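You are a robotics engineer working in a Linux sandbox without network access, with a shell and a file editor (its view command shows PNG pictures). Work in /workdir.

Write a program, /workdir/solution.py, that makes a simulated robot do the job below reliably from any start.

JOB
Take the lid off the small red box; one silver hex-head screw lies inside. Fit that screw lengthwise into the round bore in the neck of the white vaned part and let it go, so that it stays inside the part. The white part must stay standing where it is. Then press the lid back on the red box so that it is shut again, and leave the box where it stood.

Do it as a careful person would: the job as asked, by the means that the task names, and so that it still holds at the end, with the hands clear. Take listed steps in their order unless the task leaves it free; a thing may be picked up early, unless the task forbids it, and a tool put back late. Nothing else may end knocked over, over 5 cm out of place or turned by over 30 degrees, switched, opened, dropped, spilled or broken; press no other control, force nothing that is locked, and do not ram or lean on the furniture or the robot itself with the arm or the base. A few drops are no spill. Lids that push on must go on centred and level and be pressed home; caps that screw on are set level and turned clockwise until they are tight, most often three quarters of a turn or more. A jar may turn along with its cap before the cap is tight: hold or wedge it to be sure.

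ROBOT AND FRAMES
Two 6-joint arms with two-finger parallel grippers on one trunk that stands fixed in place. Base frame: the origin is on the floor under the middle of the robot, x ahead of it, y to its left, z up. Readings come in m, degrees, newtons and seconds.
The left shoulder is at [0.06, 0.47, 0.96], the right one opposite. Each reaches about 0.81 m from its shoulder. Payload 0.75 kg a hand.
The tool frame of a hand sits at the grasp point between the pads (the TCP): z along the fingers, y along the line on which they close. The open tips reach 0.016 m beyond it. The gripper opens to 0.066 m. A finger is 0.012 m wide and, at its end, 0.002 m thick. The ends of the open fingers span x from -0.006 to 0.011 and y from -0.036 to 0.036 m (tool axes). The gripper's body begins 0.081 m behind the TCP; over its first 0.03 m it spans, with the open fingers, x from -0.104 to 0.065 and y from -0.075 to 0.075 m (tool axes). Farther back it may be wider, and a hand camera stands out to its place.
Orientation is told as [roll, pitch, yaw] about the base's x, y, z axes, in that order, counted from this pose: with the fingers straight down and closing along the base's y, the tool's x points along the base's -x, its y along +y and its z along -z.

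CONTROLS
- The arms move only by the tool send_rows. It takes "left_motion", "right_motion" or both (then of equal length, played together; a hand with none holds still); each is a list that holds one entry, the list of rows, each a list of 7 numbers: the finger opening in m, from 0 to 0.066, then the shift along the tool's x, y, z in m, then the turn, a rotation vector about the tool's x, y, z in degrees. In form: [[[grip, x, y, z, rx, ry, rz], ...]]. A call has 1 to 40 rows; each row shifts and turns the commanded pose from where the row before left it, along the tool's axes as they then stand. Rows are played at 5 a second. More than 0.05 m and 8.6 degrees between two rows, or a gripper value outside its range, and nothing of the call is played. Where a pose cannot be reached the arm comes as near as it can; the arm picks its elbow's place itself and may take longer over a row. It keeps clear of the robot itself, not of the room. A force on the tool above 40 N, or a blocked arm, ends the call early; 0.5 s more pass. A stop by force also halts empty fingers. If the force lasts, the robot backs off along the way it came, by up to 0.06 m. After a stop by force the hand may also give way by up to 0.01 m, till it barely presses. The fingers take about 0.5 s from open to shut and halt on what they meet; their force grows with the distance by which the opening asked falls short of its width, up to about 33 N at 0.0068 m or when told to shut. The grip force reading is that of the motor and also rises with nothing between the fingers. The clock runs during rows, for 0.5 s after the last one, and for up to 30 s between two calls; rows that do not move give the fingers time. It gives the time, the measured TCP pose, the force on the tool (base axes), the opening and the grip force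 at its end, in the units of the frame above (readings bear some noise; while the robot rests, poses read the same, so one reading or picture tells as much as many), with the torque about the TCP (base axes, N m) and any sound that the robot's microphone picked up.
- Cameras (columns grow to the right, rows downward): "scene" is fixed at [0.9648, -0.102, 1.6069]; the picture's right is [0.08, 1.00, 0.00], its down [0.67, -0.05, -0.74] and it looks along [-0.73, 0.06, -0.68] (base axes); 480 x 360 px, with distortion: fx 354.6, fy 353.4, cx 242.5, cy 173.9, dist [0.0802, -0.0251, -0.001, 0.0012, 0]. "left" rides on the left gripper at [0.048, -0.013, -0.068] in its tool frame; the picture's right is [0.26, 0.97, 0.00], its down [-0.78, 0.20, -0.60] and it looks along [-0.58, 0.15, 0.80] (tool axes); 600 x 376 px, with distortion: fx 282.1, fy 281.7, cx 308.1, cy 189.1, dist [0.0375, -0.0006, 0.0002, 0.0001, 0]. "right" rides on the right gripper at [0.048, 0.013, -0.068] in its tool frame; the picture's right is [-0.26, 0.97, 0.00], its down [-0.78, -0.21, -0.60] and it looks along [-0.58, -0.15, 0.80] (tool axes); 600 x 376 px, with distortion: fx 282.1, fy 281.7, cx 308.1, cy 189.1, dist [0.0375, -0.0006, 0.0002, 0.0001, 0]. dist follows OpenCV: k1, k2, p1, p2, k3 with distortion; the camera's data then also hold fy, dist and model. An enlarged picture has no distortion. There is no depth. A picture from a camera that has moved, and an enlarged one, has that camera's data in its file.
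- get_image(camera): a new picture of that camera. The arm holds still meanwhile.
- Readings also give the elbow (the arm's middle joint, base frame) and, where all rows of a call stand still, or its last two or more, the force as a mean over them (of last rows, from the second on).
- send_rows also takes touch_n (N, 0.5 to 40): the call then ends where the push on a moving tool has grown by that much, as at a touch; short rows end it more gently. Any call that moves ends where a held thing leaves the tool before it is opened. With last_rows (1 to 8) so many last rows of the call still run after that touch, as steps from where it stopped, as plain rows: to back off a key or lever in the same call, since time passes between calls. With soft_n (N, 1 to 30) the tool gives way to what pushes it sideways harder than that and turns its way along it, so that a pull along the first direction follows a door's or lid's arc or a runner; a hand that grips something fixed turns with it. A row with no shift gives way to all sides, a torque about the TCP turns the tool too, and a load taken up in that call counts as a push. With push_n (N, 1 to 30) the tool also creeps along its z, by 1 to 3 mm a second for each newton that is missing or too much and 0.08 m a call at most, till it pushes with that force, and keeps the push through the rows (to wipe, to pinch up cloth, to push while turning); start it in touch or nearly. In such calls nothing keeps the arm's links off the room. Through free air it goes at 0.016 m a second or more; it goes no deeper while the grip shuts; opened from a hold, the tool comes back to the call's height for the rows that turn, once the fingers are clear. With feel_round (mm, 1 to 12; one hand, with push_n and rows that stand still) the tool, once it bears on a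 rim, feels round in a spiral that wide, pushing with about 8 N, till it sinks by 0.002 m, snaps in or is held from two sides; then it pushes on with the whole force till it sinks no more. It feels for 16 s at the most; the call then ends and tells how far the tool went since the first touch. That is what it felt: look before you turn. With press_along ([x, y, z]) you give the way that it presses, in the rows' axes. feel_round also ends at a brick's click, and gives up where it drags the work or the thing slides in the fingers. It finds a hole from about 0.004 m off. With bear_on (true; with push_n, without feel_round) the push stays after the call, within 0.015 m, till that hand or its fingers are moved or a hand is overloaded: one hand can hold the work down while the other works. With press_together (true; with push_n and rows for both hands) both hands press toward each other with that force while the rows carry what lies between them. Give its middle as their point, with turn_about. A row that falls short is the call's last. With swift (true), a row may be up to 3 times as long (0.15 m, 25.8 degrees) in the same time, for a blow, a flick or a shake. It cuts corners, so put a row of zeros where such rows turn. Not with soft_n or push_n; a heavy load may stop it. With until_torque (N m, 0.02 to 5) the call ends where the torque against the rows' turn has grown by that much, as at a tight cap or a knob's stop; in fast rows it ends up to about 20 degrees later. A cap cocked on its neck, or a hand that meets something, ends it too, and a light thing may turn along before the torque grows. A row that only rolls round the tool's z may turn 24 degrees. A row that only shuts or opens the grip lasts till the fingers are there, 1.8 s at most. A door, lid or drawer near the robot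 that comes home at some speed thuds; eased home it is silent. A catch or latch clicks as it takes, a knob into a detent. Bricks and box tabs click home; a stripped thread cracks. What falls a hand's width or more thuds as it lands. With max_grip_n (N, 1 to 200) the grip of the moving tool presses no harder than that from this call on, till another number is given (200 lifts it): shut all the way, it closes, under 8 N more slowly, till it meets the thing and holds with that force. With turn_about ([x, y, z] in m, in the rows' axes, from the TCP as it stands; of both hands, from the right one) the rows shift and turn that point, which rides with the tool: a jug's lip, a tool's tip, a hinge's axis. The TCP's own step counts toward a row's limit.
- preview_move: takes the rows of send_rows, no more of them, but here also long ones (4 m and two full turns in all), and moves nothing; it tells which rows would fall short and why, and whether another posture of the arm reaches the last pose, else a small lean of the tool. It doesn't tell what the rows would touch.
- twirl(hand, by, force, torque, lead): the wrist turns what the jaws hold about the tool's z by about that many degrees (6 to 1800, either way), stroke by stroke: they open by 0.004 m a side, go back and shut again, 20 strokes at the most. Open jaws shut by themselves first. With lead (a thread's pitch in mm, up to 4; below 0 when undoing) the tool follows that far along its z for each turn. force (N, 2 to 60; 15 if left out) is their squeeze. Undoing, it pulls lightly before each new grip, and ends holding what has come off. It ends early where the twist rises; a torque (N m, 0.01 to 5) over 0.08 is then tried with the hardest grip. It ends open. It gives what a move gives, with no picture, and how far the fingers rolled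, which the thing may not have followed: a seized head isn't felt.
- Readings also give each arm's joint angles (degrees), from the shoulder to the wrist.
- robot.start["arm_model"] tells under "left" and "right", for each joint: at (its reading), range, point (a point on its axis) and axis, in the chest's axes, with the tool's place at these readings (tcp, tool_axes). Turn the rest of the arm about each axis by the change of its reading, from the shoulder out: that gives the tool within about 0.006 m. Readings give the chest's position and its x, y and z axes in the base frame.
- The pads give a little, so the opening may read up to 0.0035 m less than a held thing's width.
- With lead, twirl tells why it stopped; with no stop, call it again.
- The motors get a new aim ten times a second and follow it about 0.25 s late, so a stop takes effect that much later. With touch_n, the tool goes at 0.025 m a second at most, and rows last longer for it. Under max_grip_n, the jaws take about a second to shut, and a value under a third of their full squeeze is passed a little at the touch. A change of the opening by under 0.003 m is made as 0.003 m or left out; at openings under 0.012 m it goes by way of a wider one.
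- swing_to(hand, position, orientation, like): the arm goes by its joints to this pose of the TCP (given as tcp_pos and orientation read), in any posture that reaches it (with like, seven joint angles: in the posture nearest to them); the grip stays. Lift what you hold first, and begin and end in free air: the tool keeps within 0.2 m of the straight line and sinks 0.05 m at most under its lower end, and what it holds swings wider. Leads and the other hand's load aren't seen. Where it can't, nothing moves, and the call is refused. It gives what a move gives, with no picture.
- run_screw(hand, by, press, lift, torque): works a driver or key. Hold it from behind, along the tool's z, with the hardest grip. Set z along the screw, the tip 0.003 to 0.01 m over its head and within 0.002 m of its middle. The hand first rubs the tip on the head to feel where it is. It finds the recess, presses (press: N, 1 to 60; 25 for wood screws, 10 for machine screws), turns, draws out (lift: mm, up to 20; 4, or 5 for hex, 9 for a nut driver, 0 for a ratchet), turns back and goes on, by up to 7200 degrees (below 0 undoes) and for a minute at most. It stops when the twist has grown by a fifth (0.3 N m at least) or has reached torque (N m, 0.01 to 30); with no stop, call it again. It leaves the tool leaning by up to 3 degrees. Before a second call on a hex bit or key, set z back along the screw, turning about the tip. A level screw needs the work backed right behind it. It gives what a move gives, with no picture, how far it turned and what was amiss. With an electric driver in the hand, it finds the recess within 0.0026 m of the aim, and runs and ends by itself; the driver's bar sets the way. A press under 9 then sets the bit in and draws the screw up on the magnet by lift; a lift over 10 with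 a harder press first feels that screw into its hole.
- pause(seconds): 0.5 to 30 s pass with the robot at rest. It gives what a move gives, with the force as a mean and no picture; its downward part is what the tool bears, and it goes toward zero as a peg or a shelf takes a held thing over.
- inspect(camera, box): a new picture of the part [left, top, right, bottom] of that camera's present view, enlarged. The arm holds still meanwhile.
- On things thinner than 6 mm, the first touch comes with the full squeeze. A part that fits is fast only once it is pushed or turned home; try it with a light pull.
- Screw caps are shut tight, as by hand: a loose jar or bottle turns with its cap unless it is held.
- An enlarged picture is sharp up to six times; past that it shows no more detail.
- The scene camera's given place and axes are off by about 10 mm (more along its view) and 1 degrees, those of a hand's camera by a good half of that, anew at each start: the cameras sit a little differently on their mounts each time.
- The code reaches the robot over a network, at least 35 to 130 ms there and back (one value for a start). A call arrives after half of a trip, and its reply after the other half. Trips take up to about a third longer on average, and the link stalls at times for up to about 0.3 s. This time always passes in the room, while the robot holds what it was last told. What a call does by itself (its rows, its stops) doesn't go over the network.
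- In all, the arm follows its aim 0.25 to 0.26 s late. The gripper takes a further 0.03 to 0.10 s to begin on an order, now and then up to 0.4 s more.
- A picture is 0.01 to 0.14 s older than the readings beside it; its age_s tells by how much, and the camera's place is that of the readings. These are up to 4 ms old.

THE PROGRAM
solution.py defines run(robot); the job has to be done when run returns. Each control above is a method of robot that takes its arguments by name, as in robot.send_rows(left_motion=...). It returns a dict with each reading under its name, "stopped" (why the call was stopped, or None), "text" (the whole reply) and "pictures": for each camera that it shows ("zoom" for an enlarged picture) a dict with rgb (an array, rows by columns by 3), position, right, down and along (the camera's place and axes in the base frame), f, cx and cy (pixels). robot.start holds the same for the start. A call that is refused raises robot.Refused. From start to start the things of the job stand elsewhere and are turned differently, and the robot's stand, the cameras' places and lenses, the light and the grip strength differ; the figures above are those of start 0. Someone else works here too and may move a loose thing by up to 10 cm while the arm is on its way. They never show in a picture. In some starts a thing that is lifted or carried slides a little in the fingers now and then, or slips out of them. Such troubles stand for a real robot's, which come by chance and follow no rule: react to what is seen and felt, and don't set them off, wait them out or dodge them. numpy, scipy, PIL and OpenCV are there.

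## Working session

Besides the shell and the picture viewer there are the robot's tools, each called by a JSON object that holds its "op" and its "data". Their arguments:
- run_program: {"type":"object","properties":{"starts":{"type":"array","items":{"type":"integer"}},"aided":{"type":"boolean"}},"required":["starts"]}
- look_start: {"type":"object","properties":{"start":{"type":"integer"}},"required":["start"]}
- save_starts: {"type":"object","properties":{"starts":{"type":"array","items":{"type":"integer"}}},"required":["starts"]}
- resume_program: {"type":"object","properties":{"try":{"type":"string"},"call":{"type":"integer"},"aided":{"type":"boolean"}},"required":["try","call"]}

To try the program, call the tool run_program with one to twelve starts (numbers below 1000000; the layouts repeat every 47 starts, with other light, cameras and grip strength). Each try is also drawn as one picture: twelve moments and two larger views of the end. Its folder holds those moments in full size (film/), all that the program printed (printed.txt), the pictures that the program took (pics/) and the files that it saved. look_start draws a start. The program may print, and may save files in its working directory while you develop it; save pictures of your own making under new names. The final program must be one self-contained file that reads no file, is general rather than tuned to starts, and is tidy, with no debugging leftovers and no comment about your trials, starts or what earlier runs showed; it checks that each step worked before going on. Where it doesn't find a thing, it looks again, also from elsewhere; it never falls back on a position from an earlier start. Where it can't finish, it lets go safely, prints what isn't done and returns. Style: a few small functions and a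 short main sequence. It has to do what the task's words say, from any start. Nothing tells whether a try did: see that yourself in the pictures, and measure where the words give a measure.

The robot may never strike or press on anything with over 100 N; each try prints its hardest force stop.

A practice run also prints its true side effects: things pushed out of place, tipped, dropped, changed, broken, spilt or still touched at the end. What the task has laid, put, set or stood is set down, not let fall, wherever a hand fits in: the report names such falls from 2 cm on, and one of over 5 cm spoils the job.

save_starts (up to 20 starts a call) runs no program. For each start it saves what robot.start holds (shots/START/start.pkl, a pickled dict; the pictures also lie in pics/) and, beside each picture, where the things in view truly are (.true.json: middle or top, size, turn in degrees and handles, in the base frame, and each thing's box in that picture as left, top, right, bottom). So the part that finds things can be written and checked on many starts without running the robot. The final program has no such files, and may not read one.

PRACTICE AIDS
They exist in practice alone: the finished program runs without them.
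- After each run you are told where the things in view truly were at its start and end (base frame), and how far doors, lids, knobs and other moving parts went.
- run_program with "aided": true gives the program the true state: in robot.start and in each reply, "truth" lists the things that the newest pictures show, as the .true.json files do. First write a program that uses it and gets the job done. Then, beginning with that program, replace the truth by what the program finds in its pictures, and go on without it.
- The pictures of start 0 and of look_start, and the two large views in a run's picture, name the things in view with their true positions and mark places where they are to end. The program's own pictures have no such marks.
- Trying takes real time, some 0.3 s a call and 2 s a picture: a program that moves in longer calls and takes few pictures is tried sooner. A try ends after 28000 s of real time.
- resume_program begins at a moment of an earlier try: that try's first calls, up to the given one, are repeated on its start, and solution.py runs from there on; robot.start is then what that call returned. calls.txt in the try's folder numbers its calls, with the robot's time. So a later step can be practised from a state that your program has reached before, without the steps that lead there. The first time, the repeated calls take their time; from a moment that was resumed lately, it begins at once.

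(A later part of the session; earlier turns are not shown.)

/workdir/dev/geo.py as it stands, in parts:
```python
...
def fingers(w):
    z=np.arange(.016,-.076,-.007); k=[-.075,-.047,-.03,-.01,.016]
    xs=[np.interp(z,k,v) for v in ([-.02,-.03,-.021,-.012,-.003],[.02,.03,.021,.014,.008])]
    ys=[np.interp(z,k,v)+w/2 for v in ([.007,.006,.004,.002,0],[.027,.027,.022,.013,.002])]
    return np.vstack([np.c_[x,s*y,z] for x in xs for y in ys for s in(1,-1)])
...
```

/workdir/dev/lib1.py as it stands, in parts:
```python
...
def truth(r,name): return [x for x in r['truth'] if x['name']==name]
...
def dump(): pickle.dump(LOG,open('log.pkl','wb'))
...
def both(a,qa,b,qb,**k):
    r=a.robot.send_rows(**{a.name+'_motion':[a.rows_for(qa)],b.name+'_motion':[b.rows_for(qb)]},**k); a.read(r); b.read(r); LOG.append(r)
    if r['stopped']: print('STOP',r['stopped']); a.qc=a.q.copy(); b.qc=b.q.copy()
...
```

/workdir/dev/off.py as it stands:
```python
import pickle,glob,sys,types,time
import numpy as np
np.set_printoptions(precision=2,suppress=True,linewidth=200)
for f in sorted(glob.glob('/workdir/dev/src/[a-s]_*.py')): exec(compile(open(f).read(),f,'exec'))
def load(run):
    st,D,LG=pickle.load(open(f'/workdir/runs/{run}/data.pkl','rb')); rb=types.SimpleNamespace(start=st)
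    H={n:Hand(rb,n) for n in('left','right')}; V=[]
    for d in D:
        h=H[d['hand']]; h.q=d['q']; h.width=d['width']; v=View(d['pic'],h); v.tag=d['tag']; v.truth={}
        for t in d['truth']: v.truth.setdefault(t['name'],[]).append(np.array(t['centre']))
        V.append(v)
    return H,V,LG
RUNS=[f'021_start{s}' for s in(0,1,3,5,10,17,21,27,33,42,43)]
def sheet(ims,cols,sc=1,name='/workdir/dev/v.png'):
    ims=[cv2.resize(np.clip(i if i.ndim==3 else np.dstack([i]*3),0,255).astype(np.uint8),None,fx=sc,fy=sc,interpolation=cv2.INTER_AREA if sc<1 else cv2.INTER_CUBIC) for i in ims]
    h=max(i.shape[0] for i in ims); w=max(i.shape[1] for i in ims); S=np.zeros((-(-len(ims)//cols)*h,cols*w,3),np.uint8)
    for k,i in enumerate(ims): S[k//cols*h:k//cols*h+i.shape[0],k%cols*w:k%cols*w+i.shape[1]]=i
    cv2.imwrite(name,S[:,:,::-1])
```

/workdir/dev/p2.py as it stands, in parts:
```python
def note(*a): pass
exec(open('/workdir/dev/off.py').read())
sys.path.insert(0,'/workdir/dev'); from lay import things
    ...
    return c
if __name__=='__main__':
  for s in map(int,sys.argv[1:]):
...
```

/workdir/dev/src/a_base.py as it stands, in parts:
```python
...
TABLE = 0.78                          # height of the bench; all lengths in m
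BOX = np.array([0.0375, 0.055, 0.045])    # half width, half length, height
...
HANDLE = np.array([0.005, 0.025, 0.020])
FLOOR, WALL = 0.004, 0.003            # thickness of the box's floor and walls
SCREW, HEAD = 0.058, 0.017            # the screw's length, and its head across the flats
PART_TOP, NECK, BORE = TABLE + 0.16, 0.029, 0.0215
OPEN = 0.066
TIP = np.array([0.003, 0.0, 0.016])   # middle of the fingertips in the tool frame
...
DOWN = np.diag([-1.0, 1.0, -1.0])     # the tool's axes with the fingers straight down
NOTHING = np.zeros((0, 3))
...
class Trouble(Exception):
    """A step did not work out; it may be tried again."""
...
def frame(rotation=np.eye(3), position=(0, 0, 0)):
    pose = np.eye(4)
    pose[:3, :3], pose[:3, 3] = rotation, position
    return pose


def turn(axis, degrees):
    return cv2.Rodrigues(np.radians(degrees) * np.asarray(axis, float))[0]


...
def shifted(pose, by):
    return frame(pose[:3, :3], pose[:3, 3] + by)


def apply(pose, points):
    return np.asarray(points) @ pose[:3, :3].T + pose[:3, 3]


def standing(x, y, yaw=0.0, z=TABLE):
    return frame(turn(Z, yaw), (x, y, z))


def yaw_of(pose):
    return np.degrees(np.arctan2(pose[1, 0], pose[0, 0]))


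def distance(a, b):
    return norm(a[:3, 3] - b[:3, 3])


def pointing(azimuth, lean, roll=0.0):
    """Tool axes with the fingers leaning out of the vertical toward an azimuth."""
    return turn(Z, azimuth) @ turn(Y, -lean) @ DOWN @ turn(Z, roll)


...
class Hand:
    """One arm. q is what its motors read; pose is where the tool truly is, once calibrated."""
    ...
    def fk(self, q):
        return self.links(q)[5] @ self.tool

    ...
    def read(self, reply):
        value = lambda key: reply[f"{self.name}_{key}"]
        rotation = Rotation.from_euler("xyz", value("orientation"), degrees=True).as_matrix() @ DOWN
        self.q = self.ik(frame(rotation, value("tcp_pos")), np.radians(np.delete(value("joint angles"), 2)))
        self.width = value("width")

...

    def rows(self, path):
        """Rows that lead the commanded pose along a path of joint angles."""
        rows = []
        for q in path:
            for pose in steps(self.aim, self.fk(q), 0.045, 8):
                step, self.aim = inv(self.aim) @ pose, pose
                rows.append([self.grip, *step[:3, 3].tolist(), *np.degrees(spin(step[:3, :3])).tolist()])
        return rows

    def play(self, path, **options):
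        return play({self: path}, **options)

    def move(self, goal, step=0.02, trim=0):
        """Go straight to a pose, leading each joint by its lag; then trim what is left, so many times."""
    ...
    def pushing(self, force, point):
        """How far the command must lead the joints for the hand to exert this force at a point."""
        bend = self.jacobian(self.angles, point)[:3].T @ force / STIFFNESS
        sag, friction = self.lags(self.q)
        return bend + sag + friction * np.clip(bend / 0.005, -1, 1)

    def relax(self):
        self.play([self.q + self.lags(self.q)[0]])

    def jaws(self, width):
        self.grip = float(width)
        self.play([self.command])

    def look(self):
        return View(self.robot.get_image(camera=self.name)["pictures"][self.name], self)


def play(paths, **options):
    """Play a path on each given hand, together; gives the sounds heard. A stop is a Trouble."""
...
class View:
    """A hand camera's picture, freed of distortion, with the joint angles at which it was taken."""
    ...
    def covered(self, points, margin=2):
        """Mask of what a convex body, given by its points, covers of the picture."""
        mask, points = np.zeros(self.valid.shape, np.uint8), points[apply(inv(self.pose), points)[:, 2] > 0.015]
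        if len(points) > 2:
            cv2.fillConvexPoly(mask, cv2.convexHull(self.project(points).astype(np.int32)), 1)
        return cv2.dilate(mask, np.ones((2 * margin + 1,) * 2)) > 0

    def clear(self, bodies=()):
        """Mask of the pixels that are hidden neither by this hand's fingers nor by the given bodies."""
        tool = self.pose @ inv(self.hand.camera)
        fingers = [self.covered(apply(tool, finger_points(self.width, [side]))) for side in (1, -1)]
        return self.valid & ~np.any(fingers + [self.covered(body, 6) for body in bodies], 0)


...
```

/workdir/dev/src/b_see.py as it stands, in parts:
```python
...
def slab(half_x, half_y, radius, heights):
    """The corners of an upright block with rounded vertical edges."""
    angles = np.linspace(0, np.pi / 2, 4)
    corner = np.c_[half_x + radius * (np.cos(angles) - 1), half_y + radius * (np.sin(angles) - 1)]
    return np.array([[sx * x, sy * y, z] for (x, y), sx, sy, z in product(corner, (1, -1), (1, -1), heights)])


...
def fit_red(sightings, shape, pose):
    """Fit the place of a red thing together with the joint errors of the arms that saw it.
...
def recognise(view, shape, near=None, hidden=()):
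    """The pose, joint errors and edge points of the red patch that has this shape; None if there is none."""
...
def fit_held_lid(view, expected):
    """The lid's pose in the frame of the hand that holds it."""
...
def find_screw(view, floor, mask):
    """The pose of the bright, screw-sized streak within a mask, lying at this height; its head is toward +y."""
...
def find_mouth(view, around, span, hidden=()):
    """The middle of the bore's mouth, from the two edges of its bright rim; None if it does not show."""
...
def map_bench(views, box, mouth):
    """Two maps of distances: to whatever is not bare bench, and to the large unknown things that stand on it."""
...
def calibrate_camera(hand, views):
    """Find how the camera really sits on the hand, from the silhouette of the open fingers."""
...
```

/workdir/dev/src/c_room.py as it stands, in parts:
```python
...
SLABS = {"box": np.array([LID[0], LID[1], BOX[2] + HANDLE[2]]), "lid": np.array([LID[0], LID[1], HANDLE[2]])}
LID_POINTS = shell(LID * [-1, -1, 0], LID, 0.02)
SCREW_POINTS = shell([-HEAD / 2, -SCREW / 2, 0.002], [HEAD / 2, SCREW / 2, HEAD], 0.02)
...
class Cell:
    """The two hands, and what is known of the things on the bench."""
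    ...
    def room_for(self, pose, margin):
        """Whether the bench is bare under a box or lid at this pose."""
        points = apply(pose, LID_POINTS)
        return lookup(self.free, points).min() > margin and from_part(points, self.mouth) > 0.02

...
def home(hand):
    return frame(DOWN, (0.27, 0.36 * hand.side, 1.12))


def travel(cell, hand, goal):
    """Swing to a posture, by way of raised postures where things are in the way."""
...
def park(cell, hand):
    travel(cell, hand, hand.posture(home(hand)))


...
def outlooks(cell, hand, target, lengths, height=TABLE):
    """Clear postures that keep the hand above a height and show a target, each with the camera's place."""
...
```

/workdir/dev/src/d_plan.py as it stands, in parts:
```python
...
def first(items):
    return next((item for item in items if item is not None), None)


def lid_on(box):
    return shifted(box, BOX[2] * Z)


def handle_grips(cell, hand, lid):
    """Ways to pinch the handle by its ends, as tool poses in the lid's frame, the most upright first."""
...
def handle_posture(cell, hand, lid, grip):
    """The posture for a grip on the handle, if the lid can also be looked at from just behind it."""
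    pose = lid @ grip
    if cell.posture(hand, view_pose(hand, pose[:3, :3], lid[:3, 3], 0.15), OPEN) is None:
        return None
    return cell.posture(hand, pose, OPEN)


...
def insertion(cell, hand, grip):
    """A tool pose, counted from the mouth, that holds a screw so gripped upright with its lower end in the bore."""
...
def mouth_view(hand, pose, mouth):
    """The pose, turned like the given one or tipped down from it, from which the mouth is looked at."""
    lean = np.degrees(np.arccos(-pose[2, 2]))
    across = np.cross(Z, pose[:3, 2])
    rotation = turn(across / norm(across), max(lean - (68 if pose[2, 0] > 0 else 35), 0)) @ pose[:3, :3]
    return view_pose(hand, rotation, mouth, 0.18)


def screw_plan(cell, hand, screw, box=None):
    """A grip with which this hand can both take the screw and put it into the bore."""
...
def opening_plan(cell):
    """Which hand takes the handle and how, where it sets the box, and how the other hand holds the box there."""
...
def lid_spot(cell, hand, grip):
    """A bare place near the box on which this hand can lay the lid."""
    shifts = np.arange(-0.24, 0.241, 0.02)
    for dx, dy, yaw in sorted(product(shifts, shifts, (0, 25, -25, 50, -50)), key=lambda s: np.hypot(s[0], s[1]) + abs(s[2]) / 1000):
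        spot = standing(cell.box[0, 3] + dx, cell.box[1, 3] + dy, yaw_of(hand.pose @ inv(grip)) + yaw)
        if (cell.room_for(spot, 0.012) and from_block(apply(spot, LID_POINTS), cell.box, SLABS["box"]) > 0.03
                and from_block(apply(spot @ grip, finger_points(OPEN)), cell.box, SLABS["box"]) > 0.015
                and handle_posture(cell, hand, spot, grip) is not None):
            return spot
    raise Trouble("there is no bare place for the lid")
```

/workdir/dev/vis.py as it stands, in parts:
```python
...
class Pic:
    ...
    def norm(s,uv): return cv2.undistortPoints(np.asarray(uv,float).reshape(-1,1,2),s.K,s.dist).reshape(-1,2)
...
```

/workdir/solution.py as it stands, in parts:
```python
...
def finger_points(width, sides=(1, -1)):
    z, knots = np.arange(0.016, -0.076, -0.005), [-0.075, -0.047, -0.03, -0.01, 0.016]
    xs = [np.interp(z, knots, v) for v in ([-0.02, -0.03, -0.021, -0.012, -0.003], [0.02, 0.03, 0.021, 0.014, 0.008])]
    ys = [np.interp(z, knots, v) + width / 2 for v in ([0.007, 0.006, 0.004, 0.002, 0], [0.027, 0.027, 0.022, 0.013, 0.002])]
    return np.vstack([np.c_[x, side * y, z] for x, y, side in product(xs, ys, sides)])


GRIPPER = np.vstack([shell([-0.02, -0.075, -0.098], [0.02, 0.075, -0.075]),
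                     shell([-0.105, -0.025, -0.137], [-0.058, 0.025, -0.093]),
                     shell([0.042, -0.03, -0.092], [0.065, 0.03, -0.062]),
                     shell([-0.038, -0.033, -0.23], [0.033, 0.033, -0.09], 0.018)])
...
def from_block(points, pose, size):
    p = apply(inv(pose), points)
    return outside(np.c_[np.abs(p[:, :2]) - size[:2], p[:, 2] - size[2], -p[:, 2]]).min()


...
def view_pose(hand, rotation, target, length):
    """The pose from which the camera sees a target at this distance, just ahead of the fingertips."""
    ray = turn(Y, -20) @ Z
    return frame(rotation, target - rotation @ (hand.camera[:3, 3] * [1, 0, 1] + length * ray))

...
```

```bash
cd /workdir && sed -i 's/    return cell.posture(hand, pose, OPEN)$/    return cell.posture(hand, pose, OPEN, tips=False)/' dev/src/d_plan.py && cat > dev/pall.sh <<'EOF'
export OMP_NUM_THREADS=1 OPENBLAS_NUM_THREADS=1; cd /workdir; (timeout 500 python3 dev/p2.py 3 7 25 33 42 45 22 43 19 12 34 13 35 39 26 1 36 11 44 8 46 9 20 > /tmp/p1.txt 2>&1 &  timeout 500 python3 dev/p2.py 30 15 17 32 37 40 4 16 21 23 27 29 6 14 24 10 31 28 41 18 0 38 2 5 > /tmp/p2.txt 2>&1; wait); cat /tmp/p1.txt /tmp/p2.txt | sed 's/  */ /g; s/0\././g; s/\. / /g'
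EOF
bash dev/pall.sh
```

```text
3 [ .48 -.29] [.51 .01] right lean 0 stand [-.03 .06] 0 push (-50, 54) [ 61 64 45 -28 19 93.] spot [ .12 -.06] 0 r (90, 12) -.008 ins (66, 78) up .014 1.3
7 [ .43 -.25] [ .48 -.02] right lean 0 stand [-.03  ] 0 push (-75, 54) [ 6 64 45 36 22 -78.] spot [ .12 -.04] 0 r (90, 12) -.008 ins (67, 78) up .014 .4
25 [ .38 -.24] [ .41 -.03] right lean 0 stand [-.03  ] 0 push (-50, 62) [ 72 56 67 8 -19 -104.] spot [ .12 - ] 0 r (90, 12) -.008 ins (71, 78) up .014 .5
33 [ .43 -.23] [ .38 - ] right lean 0 stand [-.03  ] 20 push (-62, 54) [ 71 61 51 -55 28 9.] spot [ .14 -.04] 20 r (90, 12) -.008 ins (76, 78) up .014 2.4
42 [ .43 -.22] [ .44 -.06] right lean 0 stand [-.06  ] 0 push (-50, 62) [ 69 55 7 74 -18 -99.] spot [ .12 -.02] 0 r (90, 12) -.008 ins (67, 78) up .014 2.2
45 [ .43 -.22] [.4 .03] right lean 0 stand [ .] 0 push (-50, 54) [ 63 6 54 -39 17 1.] spot [ .12 -.06] 0 r (90, 12) -.008 ins (76, 78) up .014 .3
22 [ .43 -.21] [.48 .09] right lean 0 stand [ .] 0 push (-75, 62) [ 54 59 61 -89 -18 44.] spot [ .12 -.06] 0 r (90, 12) -.008 ins (73, 78) up .014 .2
43 [ .43 -.17] [ .4 -.05] right lean 0 stand [-.09 -.03] 0 push (-50, 62) [ 72 5 8 62 -22 -85.] spot [ .12 - ] 0 r (90, 12) -.008 ins (71, 78) up .014 3.6
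19 [ .43 -.17] [.48 .05] right lean 0 stand [-.03  ] 0 push (-62, 62) [ 59 48 85 -11 -15 -26.] spot [ .12 -.08] 0 r (90, 12) -.008 ins (71, 78) up .014 .5
12 [ .48 -.15] [.44 .03] right lean 0 stand [ .] 40 push (-62, 62) [ 68 59 61 -81 4 69.] spot [-.08 -.08] 40 r (-90, 12) .008 ins (72, 78) up .014 4.3
34 [ .43 -.14] [.47 .1 ] right lean 0 stand [ .] 0 push (-50, 62) [ 59 47 86 28 -17 -58.] spot [-.1 .14] 0 r (90, 12) -.008 ins (75, 78) up .014 .3
13 [ .43 -.13] [.5 .14] right lean 0 stand [ .] 0 push (-75, 62) [ 49 48 84 -65 -26 14.] spot [-.06 .16] 0 r (90, 12) -.008 ins (74, 78) up .014 .3
35 [ .43 -.13] [.51 .08] right lean 0 stand [ .] 0 push (-62, 62) [ 54 46 88 -25 -18 -15.] spot [- -.16] 0 r (90, 12) -.008 ins (70, 78) up .014 .3
39 [ .38 -.12] [.33 .11] right lean 0 stand [ .] 20 push (-50, 62) [ 73 46 89 78 -38 -87.] spot [-.08 -.1 ] 20 l (-90, 24) .01 ins (-14, 66) up .024 r (-90, 12) .014 ins (85, 78) down .024 2.0
26 [ .43 -.12] [.46 .05] right lean 0 stand [-.03  ] 0 push (-50, 62) [ 61 43 95 27 -22 -55.] spot [ .12 -.08] 0 r (90, 12) -.008 ins (72, 78) up .014 .6
1 [ .38 -.11] [.43 .13] right lean 0 stand [ .] 0 push (-62, 62) [ 57 4 102 -1 -24 -28.] spot [- -.16] 0 l (-90, 24) .01 ins (-22, 66) up .024 r (90, 12) -.008 ins (78, 78) up .014 .3
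36 [ .48 -.11] [.47 .15] right lean 0 stand [ .] 0 push (-50, 62) [ 52 47 86 6 -15 -4.] spot [- -.16] 0 r (90, 12) -.008 ins (77, 78) up .014 .3
11 [ .43 -.1 ] [.38 .12] right lean 0 stand [.03  ] 0 push (-105, 62) [ 37 62 54 71 6 -71.] spot [-.12 - ] 0 r (90, 12) -.008 ins (82, 78) up .014 1.5
44 [ .38 -.1 ] [.39 .06] right lean 0 stand [ .] 20 push (-50, 62) [ 72 43 96 73 -38 -81.] spot [-.08 -.1 ] 20 r (90, 12) -.008 ins (79, 78) up .014 1.9
8 [ .42 -.1 ] [.5 .15] right lean 0 stand [ .] 0 push (-90, 54) [ 43 46 81 78 37 -107.] spot [- -.16] 0 r (90, 12) -.008 ins (75, 78) up .014 .2
46 [ .41 -.1 ] [.42 .07] right lean 0 stand [ .] 20 push (-50, 62) [ 68 44 93 71 -35 -82.] spot [-.1 -.06] 20 r (90, 12) -.008 ins (76, 78) up .014 1.9
9 [ .48 -.1 ] [.5 .1] right lean 0 stand [-.03  ] 0 push (-50, 62) [ 54 44 93 11 -19 -43.] spot [- -.16] 0 r (90, 12) -.008 ins (72, 78) up .014 .6
20 [ .38 -.1 ] [.38 .1 ] right lean 0 stand [ .] 20 push (-50, 62) [ 72 42 97 72 -38 -8.] spot [-.08 -.1 ] 20 l (-90, 24) .01 ins (-29, 66) up .024 r (90, 12) -.008 ins (81, 78) up .014 2.0
30 [ .43 -.1 ] [.47 .12] right lean 0 stand [ .] 0 push (-50, 62) [ 56 42 97 14 -22 -46.] spot [- -.16] 0 r (90, 12) -.008 ins (75, 78) up .014 .3
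15 [ .43 -.09] [.45 .05] there is no bare place for the lid 1.7
17 [ .43 -.09] [.33 .15] right lean 0 stand [ .] 0 push (-105, 62) [ 37 55 68 76 57 -79.] spot [ .1 -.14] 0 r (90, 12) -.008 ins (86, 78) up .014 .3
32 [ .38 -.09] [.33 .17] right lean 0 stand [-.03  ] 0 push (-50, 62) [ 65 37 11 27 -31 -76.] spot [ .12 -.1 ] 0 l (-90, 12) .008 ins (-8, 78) up .014 r (90, 12) -.008 ins (87, 78) up .014 .8
37 [ .43 -.08] [.45 .11] there is no bare place for the lid 2.0
40 [ .48 -.07] [.4 .18] right lean 12 stand [ .] 20 push (-62, 62) [ 54 42 97 28 -23 -55.] spot [-.08 -.1 ] 20 l (-90, 24) .017 ins (0, 66) up .024 r (90, 12) -.008 ins (82, 78) up .014 1.8
4 [ .43 -.06] [.49 .24] right lean 0 stand [ .] 0 push (-75, 62) [ 43 41 99 -6 -33 4.] spot [- -.16] 0 l (-90, 24) .01 ins (-8, 66) up .024 .5
16 [ .43 -.06] [.54 .12] left lean 34 stand [ .] 0 push (90, 62) [ 23 38 107 -89 -54 76.] spot [-.02 .16] 0 l (-90, 24) .01 ins (4, 66) up .024 r (90, 12) -.008 ins (71, 78) up .014 .2
21 [ .41 -.05] [.48 .22] left lean 24 stand [ .] 0 push (90, 62) [ 26 37 11 -85 -53 73.] spot [-.12 - ] 0 l (-90, 12) .008 ins (-11, 78) up .014 .5
23 [ .45 -.05] [.47 .23] left lean 34 stand [ .] 0 push (90, 62) [ 24 41 101 89 54 -10.] spot [-.12 - ] 0 l (-90, 24) .01 ins (-11, 66) up .024 .3
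27 [ .55 -.05] [.43 .16] right lean 24 stand [-.06 -.06] 0 push (-50, 62) [ 52 48 84 6 -14 -65.] spot [- -.16] 0 r (90, 12) -.008 ins (80, 78) up .014 6.4
29 [ .43 -.05] [.52 .12] left lean 34 stand [ .] 0 push (90, 62) [ 25 39 105 -88 -53 77.] spot [-.04 .16] 0 l (-90, 24) .01 ins (-17, 66) up .024 r (90, 12) -.008 ins (72, 78) up .014 .2
6 [ .43 -.02] [.47 .12] left lean 24 stand [ .] 0 push (90, 62) [ 28 4 102 -87 -51 79.] spot [-.1 .14] 0 r (90, 12) -.008 ins (76, 78) up .014 .3
14 [ .43 -.02] [.49 .15] left lean 24 stand [ .] 0 push (90, 62) [ 29 4 101 -87 -51 8.] spot [-.06 .16] 0 l (-90, 12) .008 ins (-16, 78) up .014 r (90, 12) -.008 ins (35, 78) up .014 .3
24 [ .43 - ] [.42 .24] left lean 12 stand [ .] 0 push (90, 62) [ 31 41 10 -86 -5 81.] spot [.08 .14] 25 l (-90, 12) .008 ins (7, 78) up .014 .4
10 [.37  ] [.46 .15] left lean 0 stand [ .] 0 push (90, 62) [ 35 36 112 -76 -48 71.] spot [-.04 .22] 0 l (-90, 12) .008 ins (-19, 78) up .014 r (90, 12) -.008 ins (77, 78) up .014 .3
31 [.45 .03] [.46 .19] there is no bare place for the lid 1.0
28 [.43 .04] [.49 .27] left lean 0 stand [ .] 0 push (90, 62) [ 35 44 94 -86 -47 85.] spot [-.06 .16] 0 l (-90, 12) .008 ins (-5, 78) up .014 .3
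41 [.43 .05] [.35 .19] left lean 0 stand [ .] 0 push (90, 62) [ 37 45 91 -86 -45 87.] spot [.02 .24] 0 l (-90, 12) .008 ins (-4, 78) up .014 r (90, 24) -.01 ins (86, 66) up .024 .4
18 [.43 .06] [.42 .2 ] there is no bare place for the lid .5
0 [.43 .07] [.37 .33] left lean 0 stand [ .] 0 push (90, 62) [ 39 47 87 -87 -44 9.] spot [.02 .16] -25 l (-90, 12) .008 ins (35, 78) up .014 .3
38 [.38 .08] [.43 .38] left lean 0 stand [ .] 0 push (90, 62) [ 43 42 97 -77 -41 81.] spot [- .16] 0 l (90, 12) -.008 ins (27, 78) up .014 .3
2 [.43 .11] [.47 .25] left lean 0 stand [ .] 0 push (90, 62) [ 42 5 79 -89 -41 96.] spot [-.1 -.14] 0 l (90, 12) -.008 ins (12, 78) up .014 .2
5 [.43 .12] [.38 .31] left lean 0 stand [ .] 0 push (90, 62) [ 42 51 78 -89 -41 97.] spot [-.1 -.14] 0 l (90, 12) -.008 ins (33, 78) up .014 .2
```

```bash
cd /workdir && cat > dev/src/e_look.py <<'EOF'

# ---------------------------------------------------------------- looking for things

SWEEPS = ((0, 0.06), (0, 0.0), (15, 0.03))    # lean of the hand, and where a row of views begins


def sweep(cell, hand, lean, start):
    """Views of the bench from a row of places above it."""
    views = []
    for y in start + 0.13 * np.arange(3):
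        travel(cell, hand, hand.posture(frame(pointing(0, lean), (0.28, y * hand.side, 1.09))))
        views.append(hand.look())
    park(cell, hand)
    return views


def spread_out(choices, count):
    """So many of the outlooks, as unlike each other as can be."""
    chosen = sorted(choices, key=lambda choice: norm(choice[0][[3, 5]]))[:1]
    while chosen and len(chosen) < min(count, len(choices)):
        chosen.append(max(choices, key=lambda c: min(norm((c[0] - d[0]) * [2, 2, 2, 1, 1, 0.5]) for d in chosen)))
    return [posture for posture, _ in chosen]


def calibrate_arms(cell, box):
    """Find the errors of the joint readings from views of the box; gives the box's pose and the views."""
    sightings = []
    for hand in cell.hands:
        for posture in spread_out(outlooks(cell, hand, apply(box, 0.03 * Z), (0.22, 0.26, 0.3, 0.35, 0.4), PART_TOP), 5):
            travel(cell, hand, posture)
            view = hand.look()
            found = recognise(view, SHUT_BOX, box)
            note("  sighting", hand.name, found and (found[0][:2, 3] * 1e3, round(yaw_of(found[0]), 1)))  # dbg
            sightings += [(view, found[2])] if found else []
        park(cell, hand)
    if min(sum(view.hand is hand for view, _ in sightings) for hand in cell.hands) < 2:
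        raise Trouble("a hand does not get a good sight of the box")
    box, errors, miss = fit_red(sightings, SHUT_BOX, box)
    note("calibrated", len(sightings), round(miss, 2), *[np.degrees(e) for e in errors.values()])  # dbg
    if miss > 5:
        raise Trouble("the views of the box disagree")
    for hand in cell.hands:
        hand.error = hand.usual_error = errors[hand]
    return box, [view for view, _ in sightings]


def survey(cell):
    """Find the box and the white part, calibrate cameras and arms, and map the bench."""
    views, box = [], None
    for row in SWEEPS:
        for hand in cell.hands:
            views += sweep(cell, hand, *row)
            calibrate_camera(hand, [view for view in views if view.hand is hand])
        if box is None:
            seen = max(filter(None, (recognise(view, SHUT_BOX) for view in views)), key=lambda found: len(found[2]), default=None)
            box, more = calibrate_arms(cell, seen[0]) if seen else (None, [])
        mouth = None if box is None else first(find_mouth(view, box[:3, 3], 0.45) for view in views[::-1])
        if mouth is not None:
            cell.box, cell.mouth = box, np.r_[mouth[:2], PART_TOP]
            cell.free, cell.tall = map_bench(views + more, box, mouth)
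            return
    raise Trouble("the red box and the white part were not both found")


def search(cell, hand, target, spot, height=PART_TOP, cost=None):
    """What spot() finds in a view: first from outlooks on the target, then from all over the bench."""
    choices = outlooks(cell, hand, target, (0.2, 0.25, 0.3, 0.36), height)
    for posture in [min(choices, key=cost)[0]] * bool(cost and choices) + spread_out(choices, 2):
        travel(cell, hand, posture)
        found = spot(hand.look())
        if found is not None:
            return found
    park(cell, hand)
    lookers = [h for h in cell.hands if h.pose[2, 3] > PART_TOP]
    return first(spot(view) for row in SWEEPS for looker in lookers for view in sweep(cell, looker, *row))


def in_the_way(cell, hand, name=None):
    """The bodies that may hide a thing from this hand's camera."""
    other, red = cell.other(hand), {"box": (cell.box, OPEN_BOX), "lid": (cell.lid, LOOSE_LID)}
    bodies = [apply(other.pose, points) for points in (finger_points(other.width, [1]), finger_points(other.width, [-1]), GRIPPER)]
    bodies += [apply(pose, np.vstack(shape)) for key, (pose, shape) in red.items() if name not in (None, key) and pose is not None]
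    return bodies + [apply(hand.pose, hand.load)]


def check_part(cell, hand, near):
    """See that the white part still stands where it did, from an outlook near a posture."""
    mouth = search(cell, hand, cell.mouth, lambda view: find_mouth(view, cell.mouth, 0.14, in_the_way(cell, view.hand)),
                   cost=lambda choice: norm((choice[0] - near) * [2, 2, 2, 1, 1, 0.5]) + 3 * norm((choice[1] - cell.mouth)[:2]))
    if mouth is None:
        raise Trouble("the white part is not to be seen")
    if norm((mouth - cell.mouth)[:2]) > 0.02:
        cell.mouth = np.r_[mouth[:2], PART_TOP]
        raise Trouble("the white part has been moved")


def locate(cell, hand, name, rotation, length):
    """Go close to the box or the lid, turned as the hand will work, and see just where it is from there."""
    known, shape = getattr(cell, name), LOOSE_LID if name == "lid" else SHUT_BOX if cell.shut else OPEN_BOX
    target = apply(known, shape[-1][:, 2].mean() * Z - 0.01 * Z)
    spot = lambda view: recognise(view, shape, known, in_the_way(cell, view.hand, name))
    posture = hand.posture(view_pose(hand, rotation, target, length))
    if posture is None:
        raise Trouble(f"the {name} is out of reach")
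    travel(cell, hand, posture)
    close = spot(hand.look())
    found = close or search(cell, hand, target, spot)
    if found is None:
        raise Trouble(f"the {name} is not to be seen")
    twist = (yaw_of(inv(known) @ found[0]) + 90) % 180 - 90
    setattr(cell, name, standing(*found[0][:2, 3], yaw_of(known) + twist))
    note("  located", name, hand.name, (found[0] - known)[:2, 3] * 1e3, round(twist, 1), np.degrees(found[1] - hand.usual_error), off_truth(name, found[0]))  # dbg
    if not close or distance(found[0], known) > 0.035 or abs(twist) > 20:
        raise Trouble(f"the {name} is not where it was")
    hand.error = found[1]
EOF
cat > dev/src/f_job.py <<'EOF'

# ---------------------------------------------------------------- the steps of the job

def withdraw(hand, length=0.06):
    """Draw the hand back along its fingers."""
    hand.move(shifted(hand.pose, -length * hand.pose[:3, 2]))


def let_go(hand, width=OPEN):
    hand.relax()
    hand.jaws(width)
    hand.load = NOTHING
    withdraw(hand)


def take_handle(cell, hand, name, grip):
    """Pinch the handle of the shut box or of the loose lid by its ends."""
    goal = lambda: (cell.lid if name == "lid" else lid_on(cell.box)) @ grip
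    hand.jaws(OPEN)
    locate(cell, hand, name, goal()[:3, :3], 0.15)
    hand.move(shifted(goal(), -0.03 * goal()[:3, 2]), trim=1)
    hand.move(goal(), 0.008, trim=2)
    note("  at handle", (hand.pose - goal())[:3, 3] * 1e3)  # dbg
    hand.relax()
    hand.jaws(0)
    note("  gripped", hand.width, state())  # dbg
    if abs(hand.width - 2 * HANDLE[1]) > 0.005:
        raise Trouble("the fingers missed the handle")


def carry_box(cell, hand, stand):
    """Carry the shut box by its handle, just above the bench, to a new place."""
    grip = inv(cell.box) @ hand.pose
    hand.move(shifted(hand.pose, 0.005 * Z), 0.005)
    hand.move(shifted(stand @ grip, 0.005 * Z), 0.012)
    hand.move(stand @ grip, 0.005, trim=1)
    cell.box = stand


def pull_apart(lifter, holder, inward):
    """Press the box's wall against the grip on its handle and draw the lid up, harder and harder."""
    rest, point = {hand: hand.q for hand in (lifter, holder)}, apply(holder.pose, TIP)
    for push, lift in LADDER:
        force = push * inward - lift * Z
        heard = play({hand: np.linspace(hand.command, rest[hand] + hand.pushing(sign * force, point), 3)[1:]
                      for hand, sign in ((lifter, -1), (holder, 1))})
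        note("  pull", push, lift, heard, (apply(holder.pose, TIP) - point) * 1e3, (lifter.pose - lifter.fk(rest[lifter] + lifter.error))[:3, 3] * 1e3, state())  # dbg
        if "pop" in heard:
            return True
        if norm(apply(holder.pose, TIP) - point) > 0.02:
            break
    return False


LADDER = ((5, 0), (7, 1.5), (9, 3), (11, 4.5), (13, 6), (15, 8), (17, 10))


def take_lid_off(cell):
    """One hand takes the lid's handle, the other holds the box back by its end wall."""
    lifter, grip, stand, (push, inward) = opening_plan(cell)
    holder = cell.other(lifter)
    note("plan", lifter.name, (stand - cell.box)[:2, 3], round(yaw_of(stand)), np.degrees(holder.posture(stand @ push)))  # dbg
    check_part(cell, lifter, lifter.posture(lid_on(cell.box) @ grip))
    take_handle(cell, lifter, "box", grip)
    cell.home = cell.box if cell.home is None else cell.home
    if distance(cell.box, stand) > 0.015 or abs(yaw_of(inv(stand) @ cell.box)) > 8:
        carry_box(cell, lifter, stand)
    holder.jaws(0)
    check_part(cell, holder, holder.posture(stand @ push))
    locate(cell, holder, "box", (cell.box @ push)[:3, :3], 0.2)
    holder.move(cell.box @ shifted(push, -0.012 * inward), trim=1)
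    holder.move(cell.box @ push, 0.005, trim=1)
    inward = cell.box[:3, :3] @ inward
    popped = pull_apart(lifter, holder, inward)
    snapshot(cell)  # dbg
    if popped:
        cell.shut = False
        lifter.move(shifted(lifter.pose, 0.025 * Z), 0.01)
    holder.move(shifted(holder.pose, -0.02 * inward + 0.005 * Z), 0.01)
    withdraw(holder, 0.03)
    park(cell, holder)
    if not popped:
        raise Trouble("the lid did not come off")
    lay_lid(cell, lifter, grip)


def lay_lid(cell, hand, grip):
    """Lay the lid that a hand holds on a bare place of the bench."""
    grip = inv(fit_held_lid(hand.look(), inv(grip)))
    spot = lid_spot(cell, hand, grip)
    hand.move(shifted(hand.pose, (TABLE + 0.085 - hand.pose[2, 3]) * Z))
    hand.load = apply(inv(grip), LID_POINTS)
    travel(cell, hand, hand.posture(shifted(spot @ grip, 0.03 * Z)))
    hand.move(shifted(spot @ grip, -0.002 * Z), 0.006)
    note("  lid laid", state())  # dbg
    cell.lid = spot
    let_go(hand)


def screw_in_box(cell, view):
    """The screw's pose in the frame of the open box, if this view shows both."""
    found = recognise(view, OPEN_BOX, cell.box, in_the_way(cell, view.hand, "box"))
    if found is None:
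        return None
    cell.box, view.hand.error = found[:2]
    inside = view.covered(apply(cell.box, slab(*BOX[:2] - WALL, 0.003, [BOX[2]])), 0)
    floor = view.covered(apply(cell.box, slab(*BOX[:2] - WALL, 0.003, [FLOOR, HEAD])), 0)
    screw = find_screw(view, TABLE + FLOOR, inside & floor & view.clear())
    return None if screw is None else inv(cell.box) @ screw


def take_screw(cell):
    """Find the screw in the box and pick it up by its shank; gives the hand and its grip."""
    looker = min(cell.hands, key=lambda hand: norm(hand.points[1] - cell.box[:3, 3]))
    for hand in cell.hands:
        park(cell, hand)
    screw = search(cell, looker, apply(cell.box, 0.02 * Z), lambda view: screw_in_box(cell, view), TABLE + 0.08,
                   cost=lambda choice: norm((choice[1] - cell.box[:3, 3]) * [1, 1, 0.3]))
    if screw is None:
        raise Trouble("the screw is not to be seen")
    note("screw", screw[:2, 3] * 1e3, round(yaw_of(screw), 1), state())  # dbg
    for hand in (looker, cell.other(looker)):
        grip = screw_plan(cell, hand, cell.box @ screw, cell.box)
        if grip is not None:
            break
    else:
        raise Trouble("no hand can both reach the screw and the bore")
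    park(cell, cell.other(hand))
    goal = lambda: cell.box @ screw @ grip
    hand.jaws(0.022)
    check_part(cell, hand, hand.posture(goal()))
    locate(cell, hand, "box", goal()[:3, :3], 0.17)
    hand.move(shifted(goal(), -0.05 * goal()[:3, 2]), trim=2)
    snapshot(cell, hand)  # dbg
    hand.move(goal(), 0.006, trim=2)
    note("  at screw", hand.name, (hand.pose - goal())[:3, 3] * 1e3, state())  # dbg
    snapshot(cell, hand)  # dbg
    hand.relax()
    hand.jaws(0)
    note("  gripped", hand.width, state())  # dbg
    if not 0.004 < hand.width < HEAD + 0.003:
        raise Trouble("the fingers missed the screw")
    hand.load = apply(inv(grip), SCREW_POINTS)
    hand.move(shifted(hand.pose, 0.065 * Z), 0.01)
    snapshot(cell, hand)  # dbg
    return hand, grip


def fit_screw(cell):
    """Lower the screw into the bore and let it go."""
    hand, grip = take_screw(cell)
    pose, depth = insertion(cell, hand, grip)
    check_part(cell, hand, hand.posture(shifted(pose, cell.mouth)))
    travel(cell, hand, hand.posture(mouth_view(hand, pose, cell.mouth)))
    mouth = find_mouth(hand.look(), cell.mouth, 0.03, in_the_way(cell, hand))
    if mouth is None:
        raise Trouble("the bore is not to be seen")
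    hand.move(shifted(pose, mouth + (depth + 0.012) * Z), trim=2)
    note("  over bore", mouth * 1e3, state())  # dbg
    snapshot(cell, hand)  # dbg
    hand.move(shifted(pose, mouth), 0.006, trim=1)
    note("  in bore", hand.width, state())  # dbg
    snapshot(cell, hand)  # dbg
    hand.relax()
    hand.jaws(0.035)
    hand.load = NOTHING
    note("  released", state())  # dbg
    hand.move(shifted(hand.pose, 0.02 * Z - 0.05 * hand.pose[:3, 2]))
    park(cell, hand)


def press_lid_on(cell):
    """Take the lid from the bench, centre it over the box and press till it snaps."""
    for hand in sorted(cell.hands, key=lambda hand: norm(hand.points[1] - cell.box[:3, 3])):
        ways = [(grip, turned) for grip in handle_grips(cell, hand, cell.lid) for turned in (frame(), frame(turn(Z, 180)))
                if handle_posture(cell, hand, lid_on(cell.box) @ turned, grip) is not None
                and abs(yaw_of(inv(cell.lid) @ cell.box @ turned)) < 120]
        if ways:
            break
    else:
        raise Trouble("no hand reaches both the lid and the box")
    (grip, turned), seat = ways[0], lambda: lid_on(cell.box) @ turned
    park(cell, cell.other(hand))
    hand.jaws(OPEN)
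    check_part(cell, hand, hand.posture(seat() @ grip))
    locate(cell, hand, "box", (seat() @ grip)[:3, :3], 0.17)
    error_at_box = hand.error
    take_handle(cell, hand, "lid", grip)
    hand.move(shifted(hand.pose, 0.03 * Z), 0.01)
    grip, cell.lid = inv(fit_held_lid(hand.look(), inv(grip))), None
    hand.load, hand.error = apply(inv(grip), LID_POINTS), error_at_box
    travel(cell, hand, hand.posture(shifted(seat() @ grip, 0.04 * Z)))
    hand.move(shifted(seat() @ grip, 0.004 * Z), 0.01, trim=2)
    note("  over box", (hand.pose - seat() @ grip)[:3, 3] * 1e3, state())  # dbg
    hand.move(seat() @ grip, 0.004)
    rest = hand.q
    for force in (4, 8, 12, 17, 23):
        heard = hand.play([rest + hand.pushing(-force * Z, apply(hand.pose @ inv(grip), 0 * Z))] * 2)
        note("  press", force, heard, state())  # dbg
        if "snap" in heard:
            cell.shut = True
            break
    hand.relax()
    if cell.shut:
        carry_box(cell, hand, cell.home)
    let_go(hand)
    park(cell, hand)
    note("end", state())  # dbg


def run(robot):
    robot = watch(robot)  # dbg
    cell = Cell(robot)
    for hand in cell.hands:
        hand.begin(home(hand))
    for step in (survey, take_lid_off, fit_screw, press_lid_on):
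        try:
            step(cell)
            note("done", step.__name__, state())  # dbg
        except Trouble as trouble:
            print("Not done:", step.__name__, trouble)
            return
EOF
python3 - <<'EOF'
p='/workdir/dev/src/a_base.py'; s=open(p).read()
s=s.replace('''    def rows(self, path):''','''    def begin(self, pose):
        """Swing to a first pose, so that the commanded pose is known from here on."""
        angles = np.insert(np.degrees(self.posture(pose)), 2, 0)
        orientation = Rotation.from_matrix(pose[:3, :3] @ DOWN).as_euler("xyz", degrees=True)
        self.read(self.robot.swing_to(hand=self.name, position=pose[:3, 3].tolist(), orientation=orientation.tolist(), like=angles.tolist()))
        self.aim = pose

    def rows(self, path):''')
open(p,'w').write(s)
p='/workdir/dev/src/d_plan.py'; s=open(p).read()
s=s.replace("product(shifts, shifts, (0, 25, -25, 50, -50))","product(shifts, shifts, (0, 30, -30, 60, -60, 90, -90))").replace("cell.room_for(spot, 0.012) and from_block(apply(spot, LID_POINTS), cell.box, SLABS[\"box\"]) > 0.03","cell.room_for(spot, 0.008) and from_block(apply(spot, LID_POINTS), cell.box, SLABS[\"box\"]) > 0.022")
open(p,'w').write(s)
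EOF
mv dev/src/t_collect.py dev/t_collect.py; cat > dev/debug.py <<'EOF'


import time, pickle
np.set_printoptions(precision=1, suppress=True, linewidth=220)
class Watch:
    def __init__(s, robot):
        s.robot, s.start, s.Refused, s.truth, s.t, s.n, s.pics = robot, robot.start, robot.Refused, {}, 0, 0, []
        s.take(robot.start)
    def take(s, r):
        s.t = r.get("time_s", s.t)
        for k in s.truth: s.truth[k]["old"] = "~"
        for t in r.get("truth", []) or []: s.truth[t["name"]] = dict(t, old="")
        if r.get("stopped"): print("   STOP", r["stopped"])
        for l in r["text"].splitlines():
            if "heard" in l: print("   HEARD", s.n, l)
    def __getattr__(s, k):
        def f(**a):
            r = getattr(s.robot, k)(**a); s.n += 1; s.take(r); return r
        return f
def watch(robot):
    global W
    W = Watch(robot); return W
def note(*a): print("%3d" % W.n, *a)
def state():
    out = []
    for k, n in (("parts box", "B"), ("parts box lid", "L"), ("boxed bolt", "S"), ("calibration master", "W")):
        t = W.truth.get(k)
        if t: out.append("%s%s(%.1f %.1f %.1f y%d t%d)" % (n, t["old"], *(np.array(t["centre"]) * 1e3), t["yaw"], t["tilt"]))
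    return " ".join(out)
def off_truth(name, pose):
    t = W.truth.get({"box": "parts box", "lid": "parts box lid"}[name])
    return t and ("off", (pose[:2, 3] - t["centre"][:2]) * 1e3)
def snapshot(cell, hand=None):
    if W.truth: W.get_image(camera=hand.name if hand else "scene")
_look = Hand.look
def _logged(self):
    p = self.robot.get_image(camera=self.name)["pictures"][self.name]
    W.pics.append(dict(n=W.n, hand=self.name, pic=p, q=self.q, width=self.width, error=self.error, usual=self.usual_error, camera=self.camera, truth={k: dict(v) for k, v in W.truth.items()}))
    return View(p, self)
Hand.look = _logged
_run = run
def run(robot):
    t = time.process_time()
    try: _run(robot)
    finally:
        print("cpu", round(time.process_time() - t), "sim", W.t, "calls", W.n)
        pickle.dump((dict(robot.start), W.pics), open("looks.pkl", "wb"))
EOF
cat > dev/build.sh <<'EOF'
cd /workdir
if [ "$1" = final ]; then cat dev/src/[a-s]_*.py | grep -v '# dbg$' > solution.py; else cat dev/src/[a-s]_*.py dev/debug.py $2 > solution.py; fi
python3 -c "import ast;ast.parse(open('solution.py').read())"; wc -l solution.py
EOF
bash dev/build.sh
```

```text
1210 solution.py
```

{"op": "run_program", "data": {"starts": [1,28], "aided": true}}

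```text
start 1: the program ran to its end; ended at 241 s after 89 calls; force stops 0; side effects: none; picture: runs/022_start1/film.png
truly, at the start (base frame, m): parts box middle [0.38, -0.11, 0.802], turned -90.0 degrees; calibration master middle [0.433, 0.131, 0.86], turned 160.0 degrees; parts box lid middle [0.38, -0.11, 0.835], turned -90.0 degrees; wing nut middle [0.32, 0.24, 0.79], turned -90.0 degrees; swirler casting middle [0.56, -0.135, 0.86], turned 170.0 degrees; swirler casting middle [0.57, 0.005, 0.86], turned -170.0 degrees
truly, at the end (base frame, m): parts box middle [0.383, -0.12, 0.802], turned -87.0 degrees; boxed bolt middle [0.382, -0.107, 0.793], turned -87.0 degrees; calibration master middle [0.433, 0.131, 0.86], turned 160.0 degrees; wing nut middle [0.32, 0.24, 0.79], turned -90.0 degrees; swirler casting middle [0.57, 0.005, 0.86], turned -170.0 degrees; swirler casting middle [0.56, -0.135, 0.86], turned 170.0 degrees; parts box lid middle [0.382, -0.238, 0.79], turned -89.0 degrees
 18   sighting left (array([ 394. , -108.7]), np.float64(0.7))
 21   sighting left (array([ 390.2, -101. ]), np.float64(1.5))
 23   sighting left (array([403.9, -95.9]), np.float64(1.0))
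 26   sighting left (array([391.2, -99.4]), np.float64(0.4))
 28   sighting left (array([401.8, -96.8]), np.float64(2.1))
 32   sighting right (array([355.6, -98.5]), np.float64(-2.2))
 34   sighting right (array([ 390.9, -109.2]), np.float64(-0.3))
 37   sighting right (array([ 393.1, -112.2]), np.float64(-0.0))
 40   sighting right (array([ 380.3, -103.7]), np.float64(-1.4))
 43   sighting right (array([ 395.5, -122.2]), np.float64(0.8))
 44 calibrated 10 4.41 [ 0.7 -1.5  2.1 -2.5 -2.6 -1.3] [ 0.4 -0.1  0.  -2.5 -0.2 -0.4]
 44    no mouth 0.06
 44    no mouth 0.07
 44    no mouth 0.07
 44    no mouth 0.02
 44    mouth [432.5 136.  941.9] 0.4 0.93
 44 done survey B(380.0 -110.0 802.0 y-90 t0) L(380.0 -110.0 835.0 y-90 t0) W(433.0 131.0 860.0 y160 t0)
 44 plan right [0. 0.] 0 [ 56.7  40.7 100.7 -12.  -23.7 -26.6]
 46    mouth [437.4 129.  944.9] 0.7 0.66
 49   located box right [-6.6 -3.6] 0.1 [-0.1  0.   0.2  0.8  0.4 -0. ] ('off', array([-1.7, -5. ]))
 52   at handle [-0.3  0.5  0.2]
 54   gripped 0.049 B(380.0 -110.0 802.0 y-90 t0) L(380.0 -110.0 835.0 y-90 t0) W(433.0 131.0 860.0 y160 t0)
 57    mouth [434.9 135.5 941. ] 0.38 0.61
 59   located box left [ 3.  11.8] 1.0 [-0.1  0.5  0.2  0.4  0.2  0.6] ('off', array([1.2, 7.8]))
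   HEARD 64 heard: pop
 64   pull 5 0 heard: pop [ 0.9 -0.2  0.7] [ 4.1 -1.3  2. ] B(385.0 -113.0 803.0 y-88 t0) L(385.0 -111.0 837.0 y-90 t1) W(433.0 131.0 860.0 y160 t0)
 71 held lid [ 2.8 -0.  -0.5] [-0.1  1.3  0.2] [0.1 0.4 3.7]
 74   lid laid B(383.0 -120.0 802.0 y-87 t0) L(382.0 -239.0 790.0 y-89 t1) W(433.0 131.0 860.0 y160 t0)
 77 done take_lid_off B(383.0 -120.0 802.0 y-87 t0) L(382.0 -238.0 790.0 y-89 t0) W(433.0 131.0 860.0 y160 t0)
 81    streak 0.0581 0.0086 750
 81    streak 0.0282 0.0023 106
 81 screw [-0.4 12.1] -1.7 B(383.0 -120.0 802.0 y-87 t0) L(382.0 -238.0 790.0 y-89 t0) S(382.0 -107.0 793.0 y-87 t0) W(433.0 131.0 860.0 y160 t0)
 85    no mouth 0.1
 87    no mouth 0.04
 89    mouth [439.9 116.2 938.9] 0.52 0.57
Not done: fit_screw the white part has been moved
cpu 7 sim 241.1 calls 89

start 28: the program ran to its end; ended at 163 s after 48 calls; force stops 0; side effects: none; picture: runs/022_start28/film.png
truly, at the start (base frame, m): parts box middle [0.43, 0.035, 0.802], turned -90.0 degrees; calibration master middle [0.49, 0.269, 0.86], turned -17.0 degrees; data plug middle [0.6, 0.276, 1.226], turned -120.0 degrees; parts box lid middle [0.43, 0.035, 0.835], turned -90.0 degrees; camera box data socket middle [0.629, 0.259, 1.226], slid to -0.0 (shut 0.0, open 0.0); trigger plug middle [0.609, 0.281, 1.268], turned -120.0 degrees; green data cable middle [0.604, 0.341, 1.241]; grey trigger cable middle [0.604, 0.332, 1.27]; wing nut middle [0.37, 0.385, 0.79], turned -90.0 degrees; swirler casting middle [0.61, -0.135, 0.86], turned 170.0 degrees; swirler casting middle [0.62, 0.005, 0.86], turned -170.0 degrees
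truly, at the end (base frame, m): parts box middle [0.43, 0.035, 0.802], turned -90.0 degrees; calibration master middle [0.49, 0.269, 0.86], turned -17.0 degrees; data plug middle [0.6, 0.276, 1.226], turned -120.0 degrees; green data cable middle [0.604, 0.341, 1.241]; trigger plug middle [0.609, 0.281, 1.268], turned -120.0 degrees; grey trigger cable middle [0.604, 0.332, 1.27]; camera box data socket middle [0.629, 0.259, 1.226], slid to -0.0 (shut 0.0, open 0.0); scanner box middle [0.755, 0.292, 1.23], turned -120.0 degrees; wing nut middle [0.37, 0.385, 0.79], turned -90.0 degrees
truly, parts that move: camera box data socket slides from 0 (shut) to 0 (open) mm: -0 at the start, -0 to -0 on the way, -0 at the end; camera box trigger socket slides from 0 (shut) to 0 (open) mm: 0 at the start, 0 to 0 on the way, 0 at the end
 18   sighting left (array([428.6,  36.6]), np.float64(-1.1))
 20   sighting left (array([436.9,  31.5]), np.float64(-0.4))
 23   sighting left (array([445. ,  43.1]), np.float64(1.2))
 26   sighting left (array([434.7,  41.3]), np.float64(0.2))
 29   sighting left (array([415.7,  30.8]), np.float64(-2.1))
 32   sighting right (array([422.6,  41. ]), np.float64(3.3))
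 34   sighting right (array([423. ,  50.3]), np.float64(1.8))
 37   sighting right (array([439.6,  36.2]), np.float64(-0.0))
 40   sighting right (array([429. ,  40.3]), np.float64(3.6))
 43   sighting right (array([434.9,  31.1]), np.float64(3.2))
 45 calibrated 10 1.82 [ 0.7 -0.5  0.4 -1.8 -1.2  1.3] [-0.6 -0.7  0.8  1.1 -0.7  3.4]
 45    no mouth 0.04
 45    no mouth 0.07
 45    no mouth 0.08
 45    mouth [489.4 269.2 941.6] 0.41 0.94
 45 done survey B(430.0 35.0 802.0 y-90 t0) L~(430.0 35.0 835.0 y-90 t0) W(490.0 269.0 860.0 y-17 t0)
 45 plan left [0. 0.] 0 [ 34.6  43.9  93.3 -85.8 -46.4  85. ]
 47    mouth [492.7 268.9 941.3] 0.41 0.92
Not done: take_lid_off the left hand has no clear way
cpu 6 sim 162.8 calls 48
```

```bash
cd /workdir && cat > dev/lk.py <<'EOF'
def note(*a): print(*a)
exec(open('/workdir/dev/off.py').read())
def looks(run):
    run=glob.glob(f'/workdir/runs/{run}')[0]
    st,P=pickle.load(open(run+'/looks.pkl','rb')); c=Cell(types.SimpleNamespace(start=st)); out={}
    def get(n):
        d=[p for p in P if p['n']==n][0]; h=[h for h in c.hands if h.name==d['hand']][0]
        h.q,h.width,h.error,h.usual_error,h.camera=d['q'],d['width'],d['error'],d['usual'],d['camera']
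        v=View(d['pic'],h); v.truth=d['truth']; v.n=n; return v
    return c,get,[p['n'] for p in P]
def lab(v,im=None):
    im=np.ascontiguousarray(np.clip(v.rgb if im is None else im,0,255).astype(np.uint8)); cv2.putText(im,f'{v.n} {v.hand.name}',(5,20),0,.7,(255,255,0),2); return im
if __name__=='__main__':
    c,get,ns=looks(sys.argv[1]); print(ns)
    sel=[n for n in ns if int(sys.argv[2])<=n<=int(sys.argv[3])]
    sheet([lab(get(n)) for n in sel],3,float(sys.argv[4]) if len(sys.argv)>4 else .75)
EOF
python3 dev/lk.py 022_start1 46 90
```

```text
[4, 6, 8, 11, 13, 15, 18, 21, 23, 26, 28, 32, 34, 37, 40, 43, 46, 49, 57, 59, 71, 81, 85, 87, 89]
```

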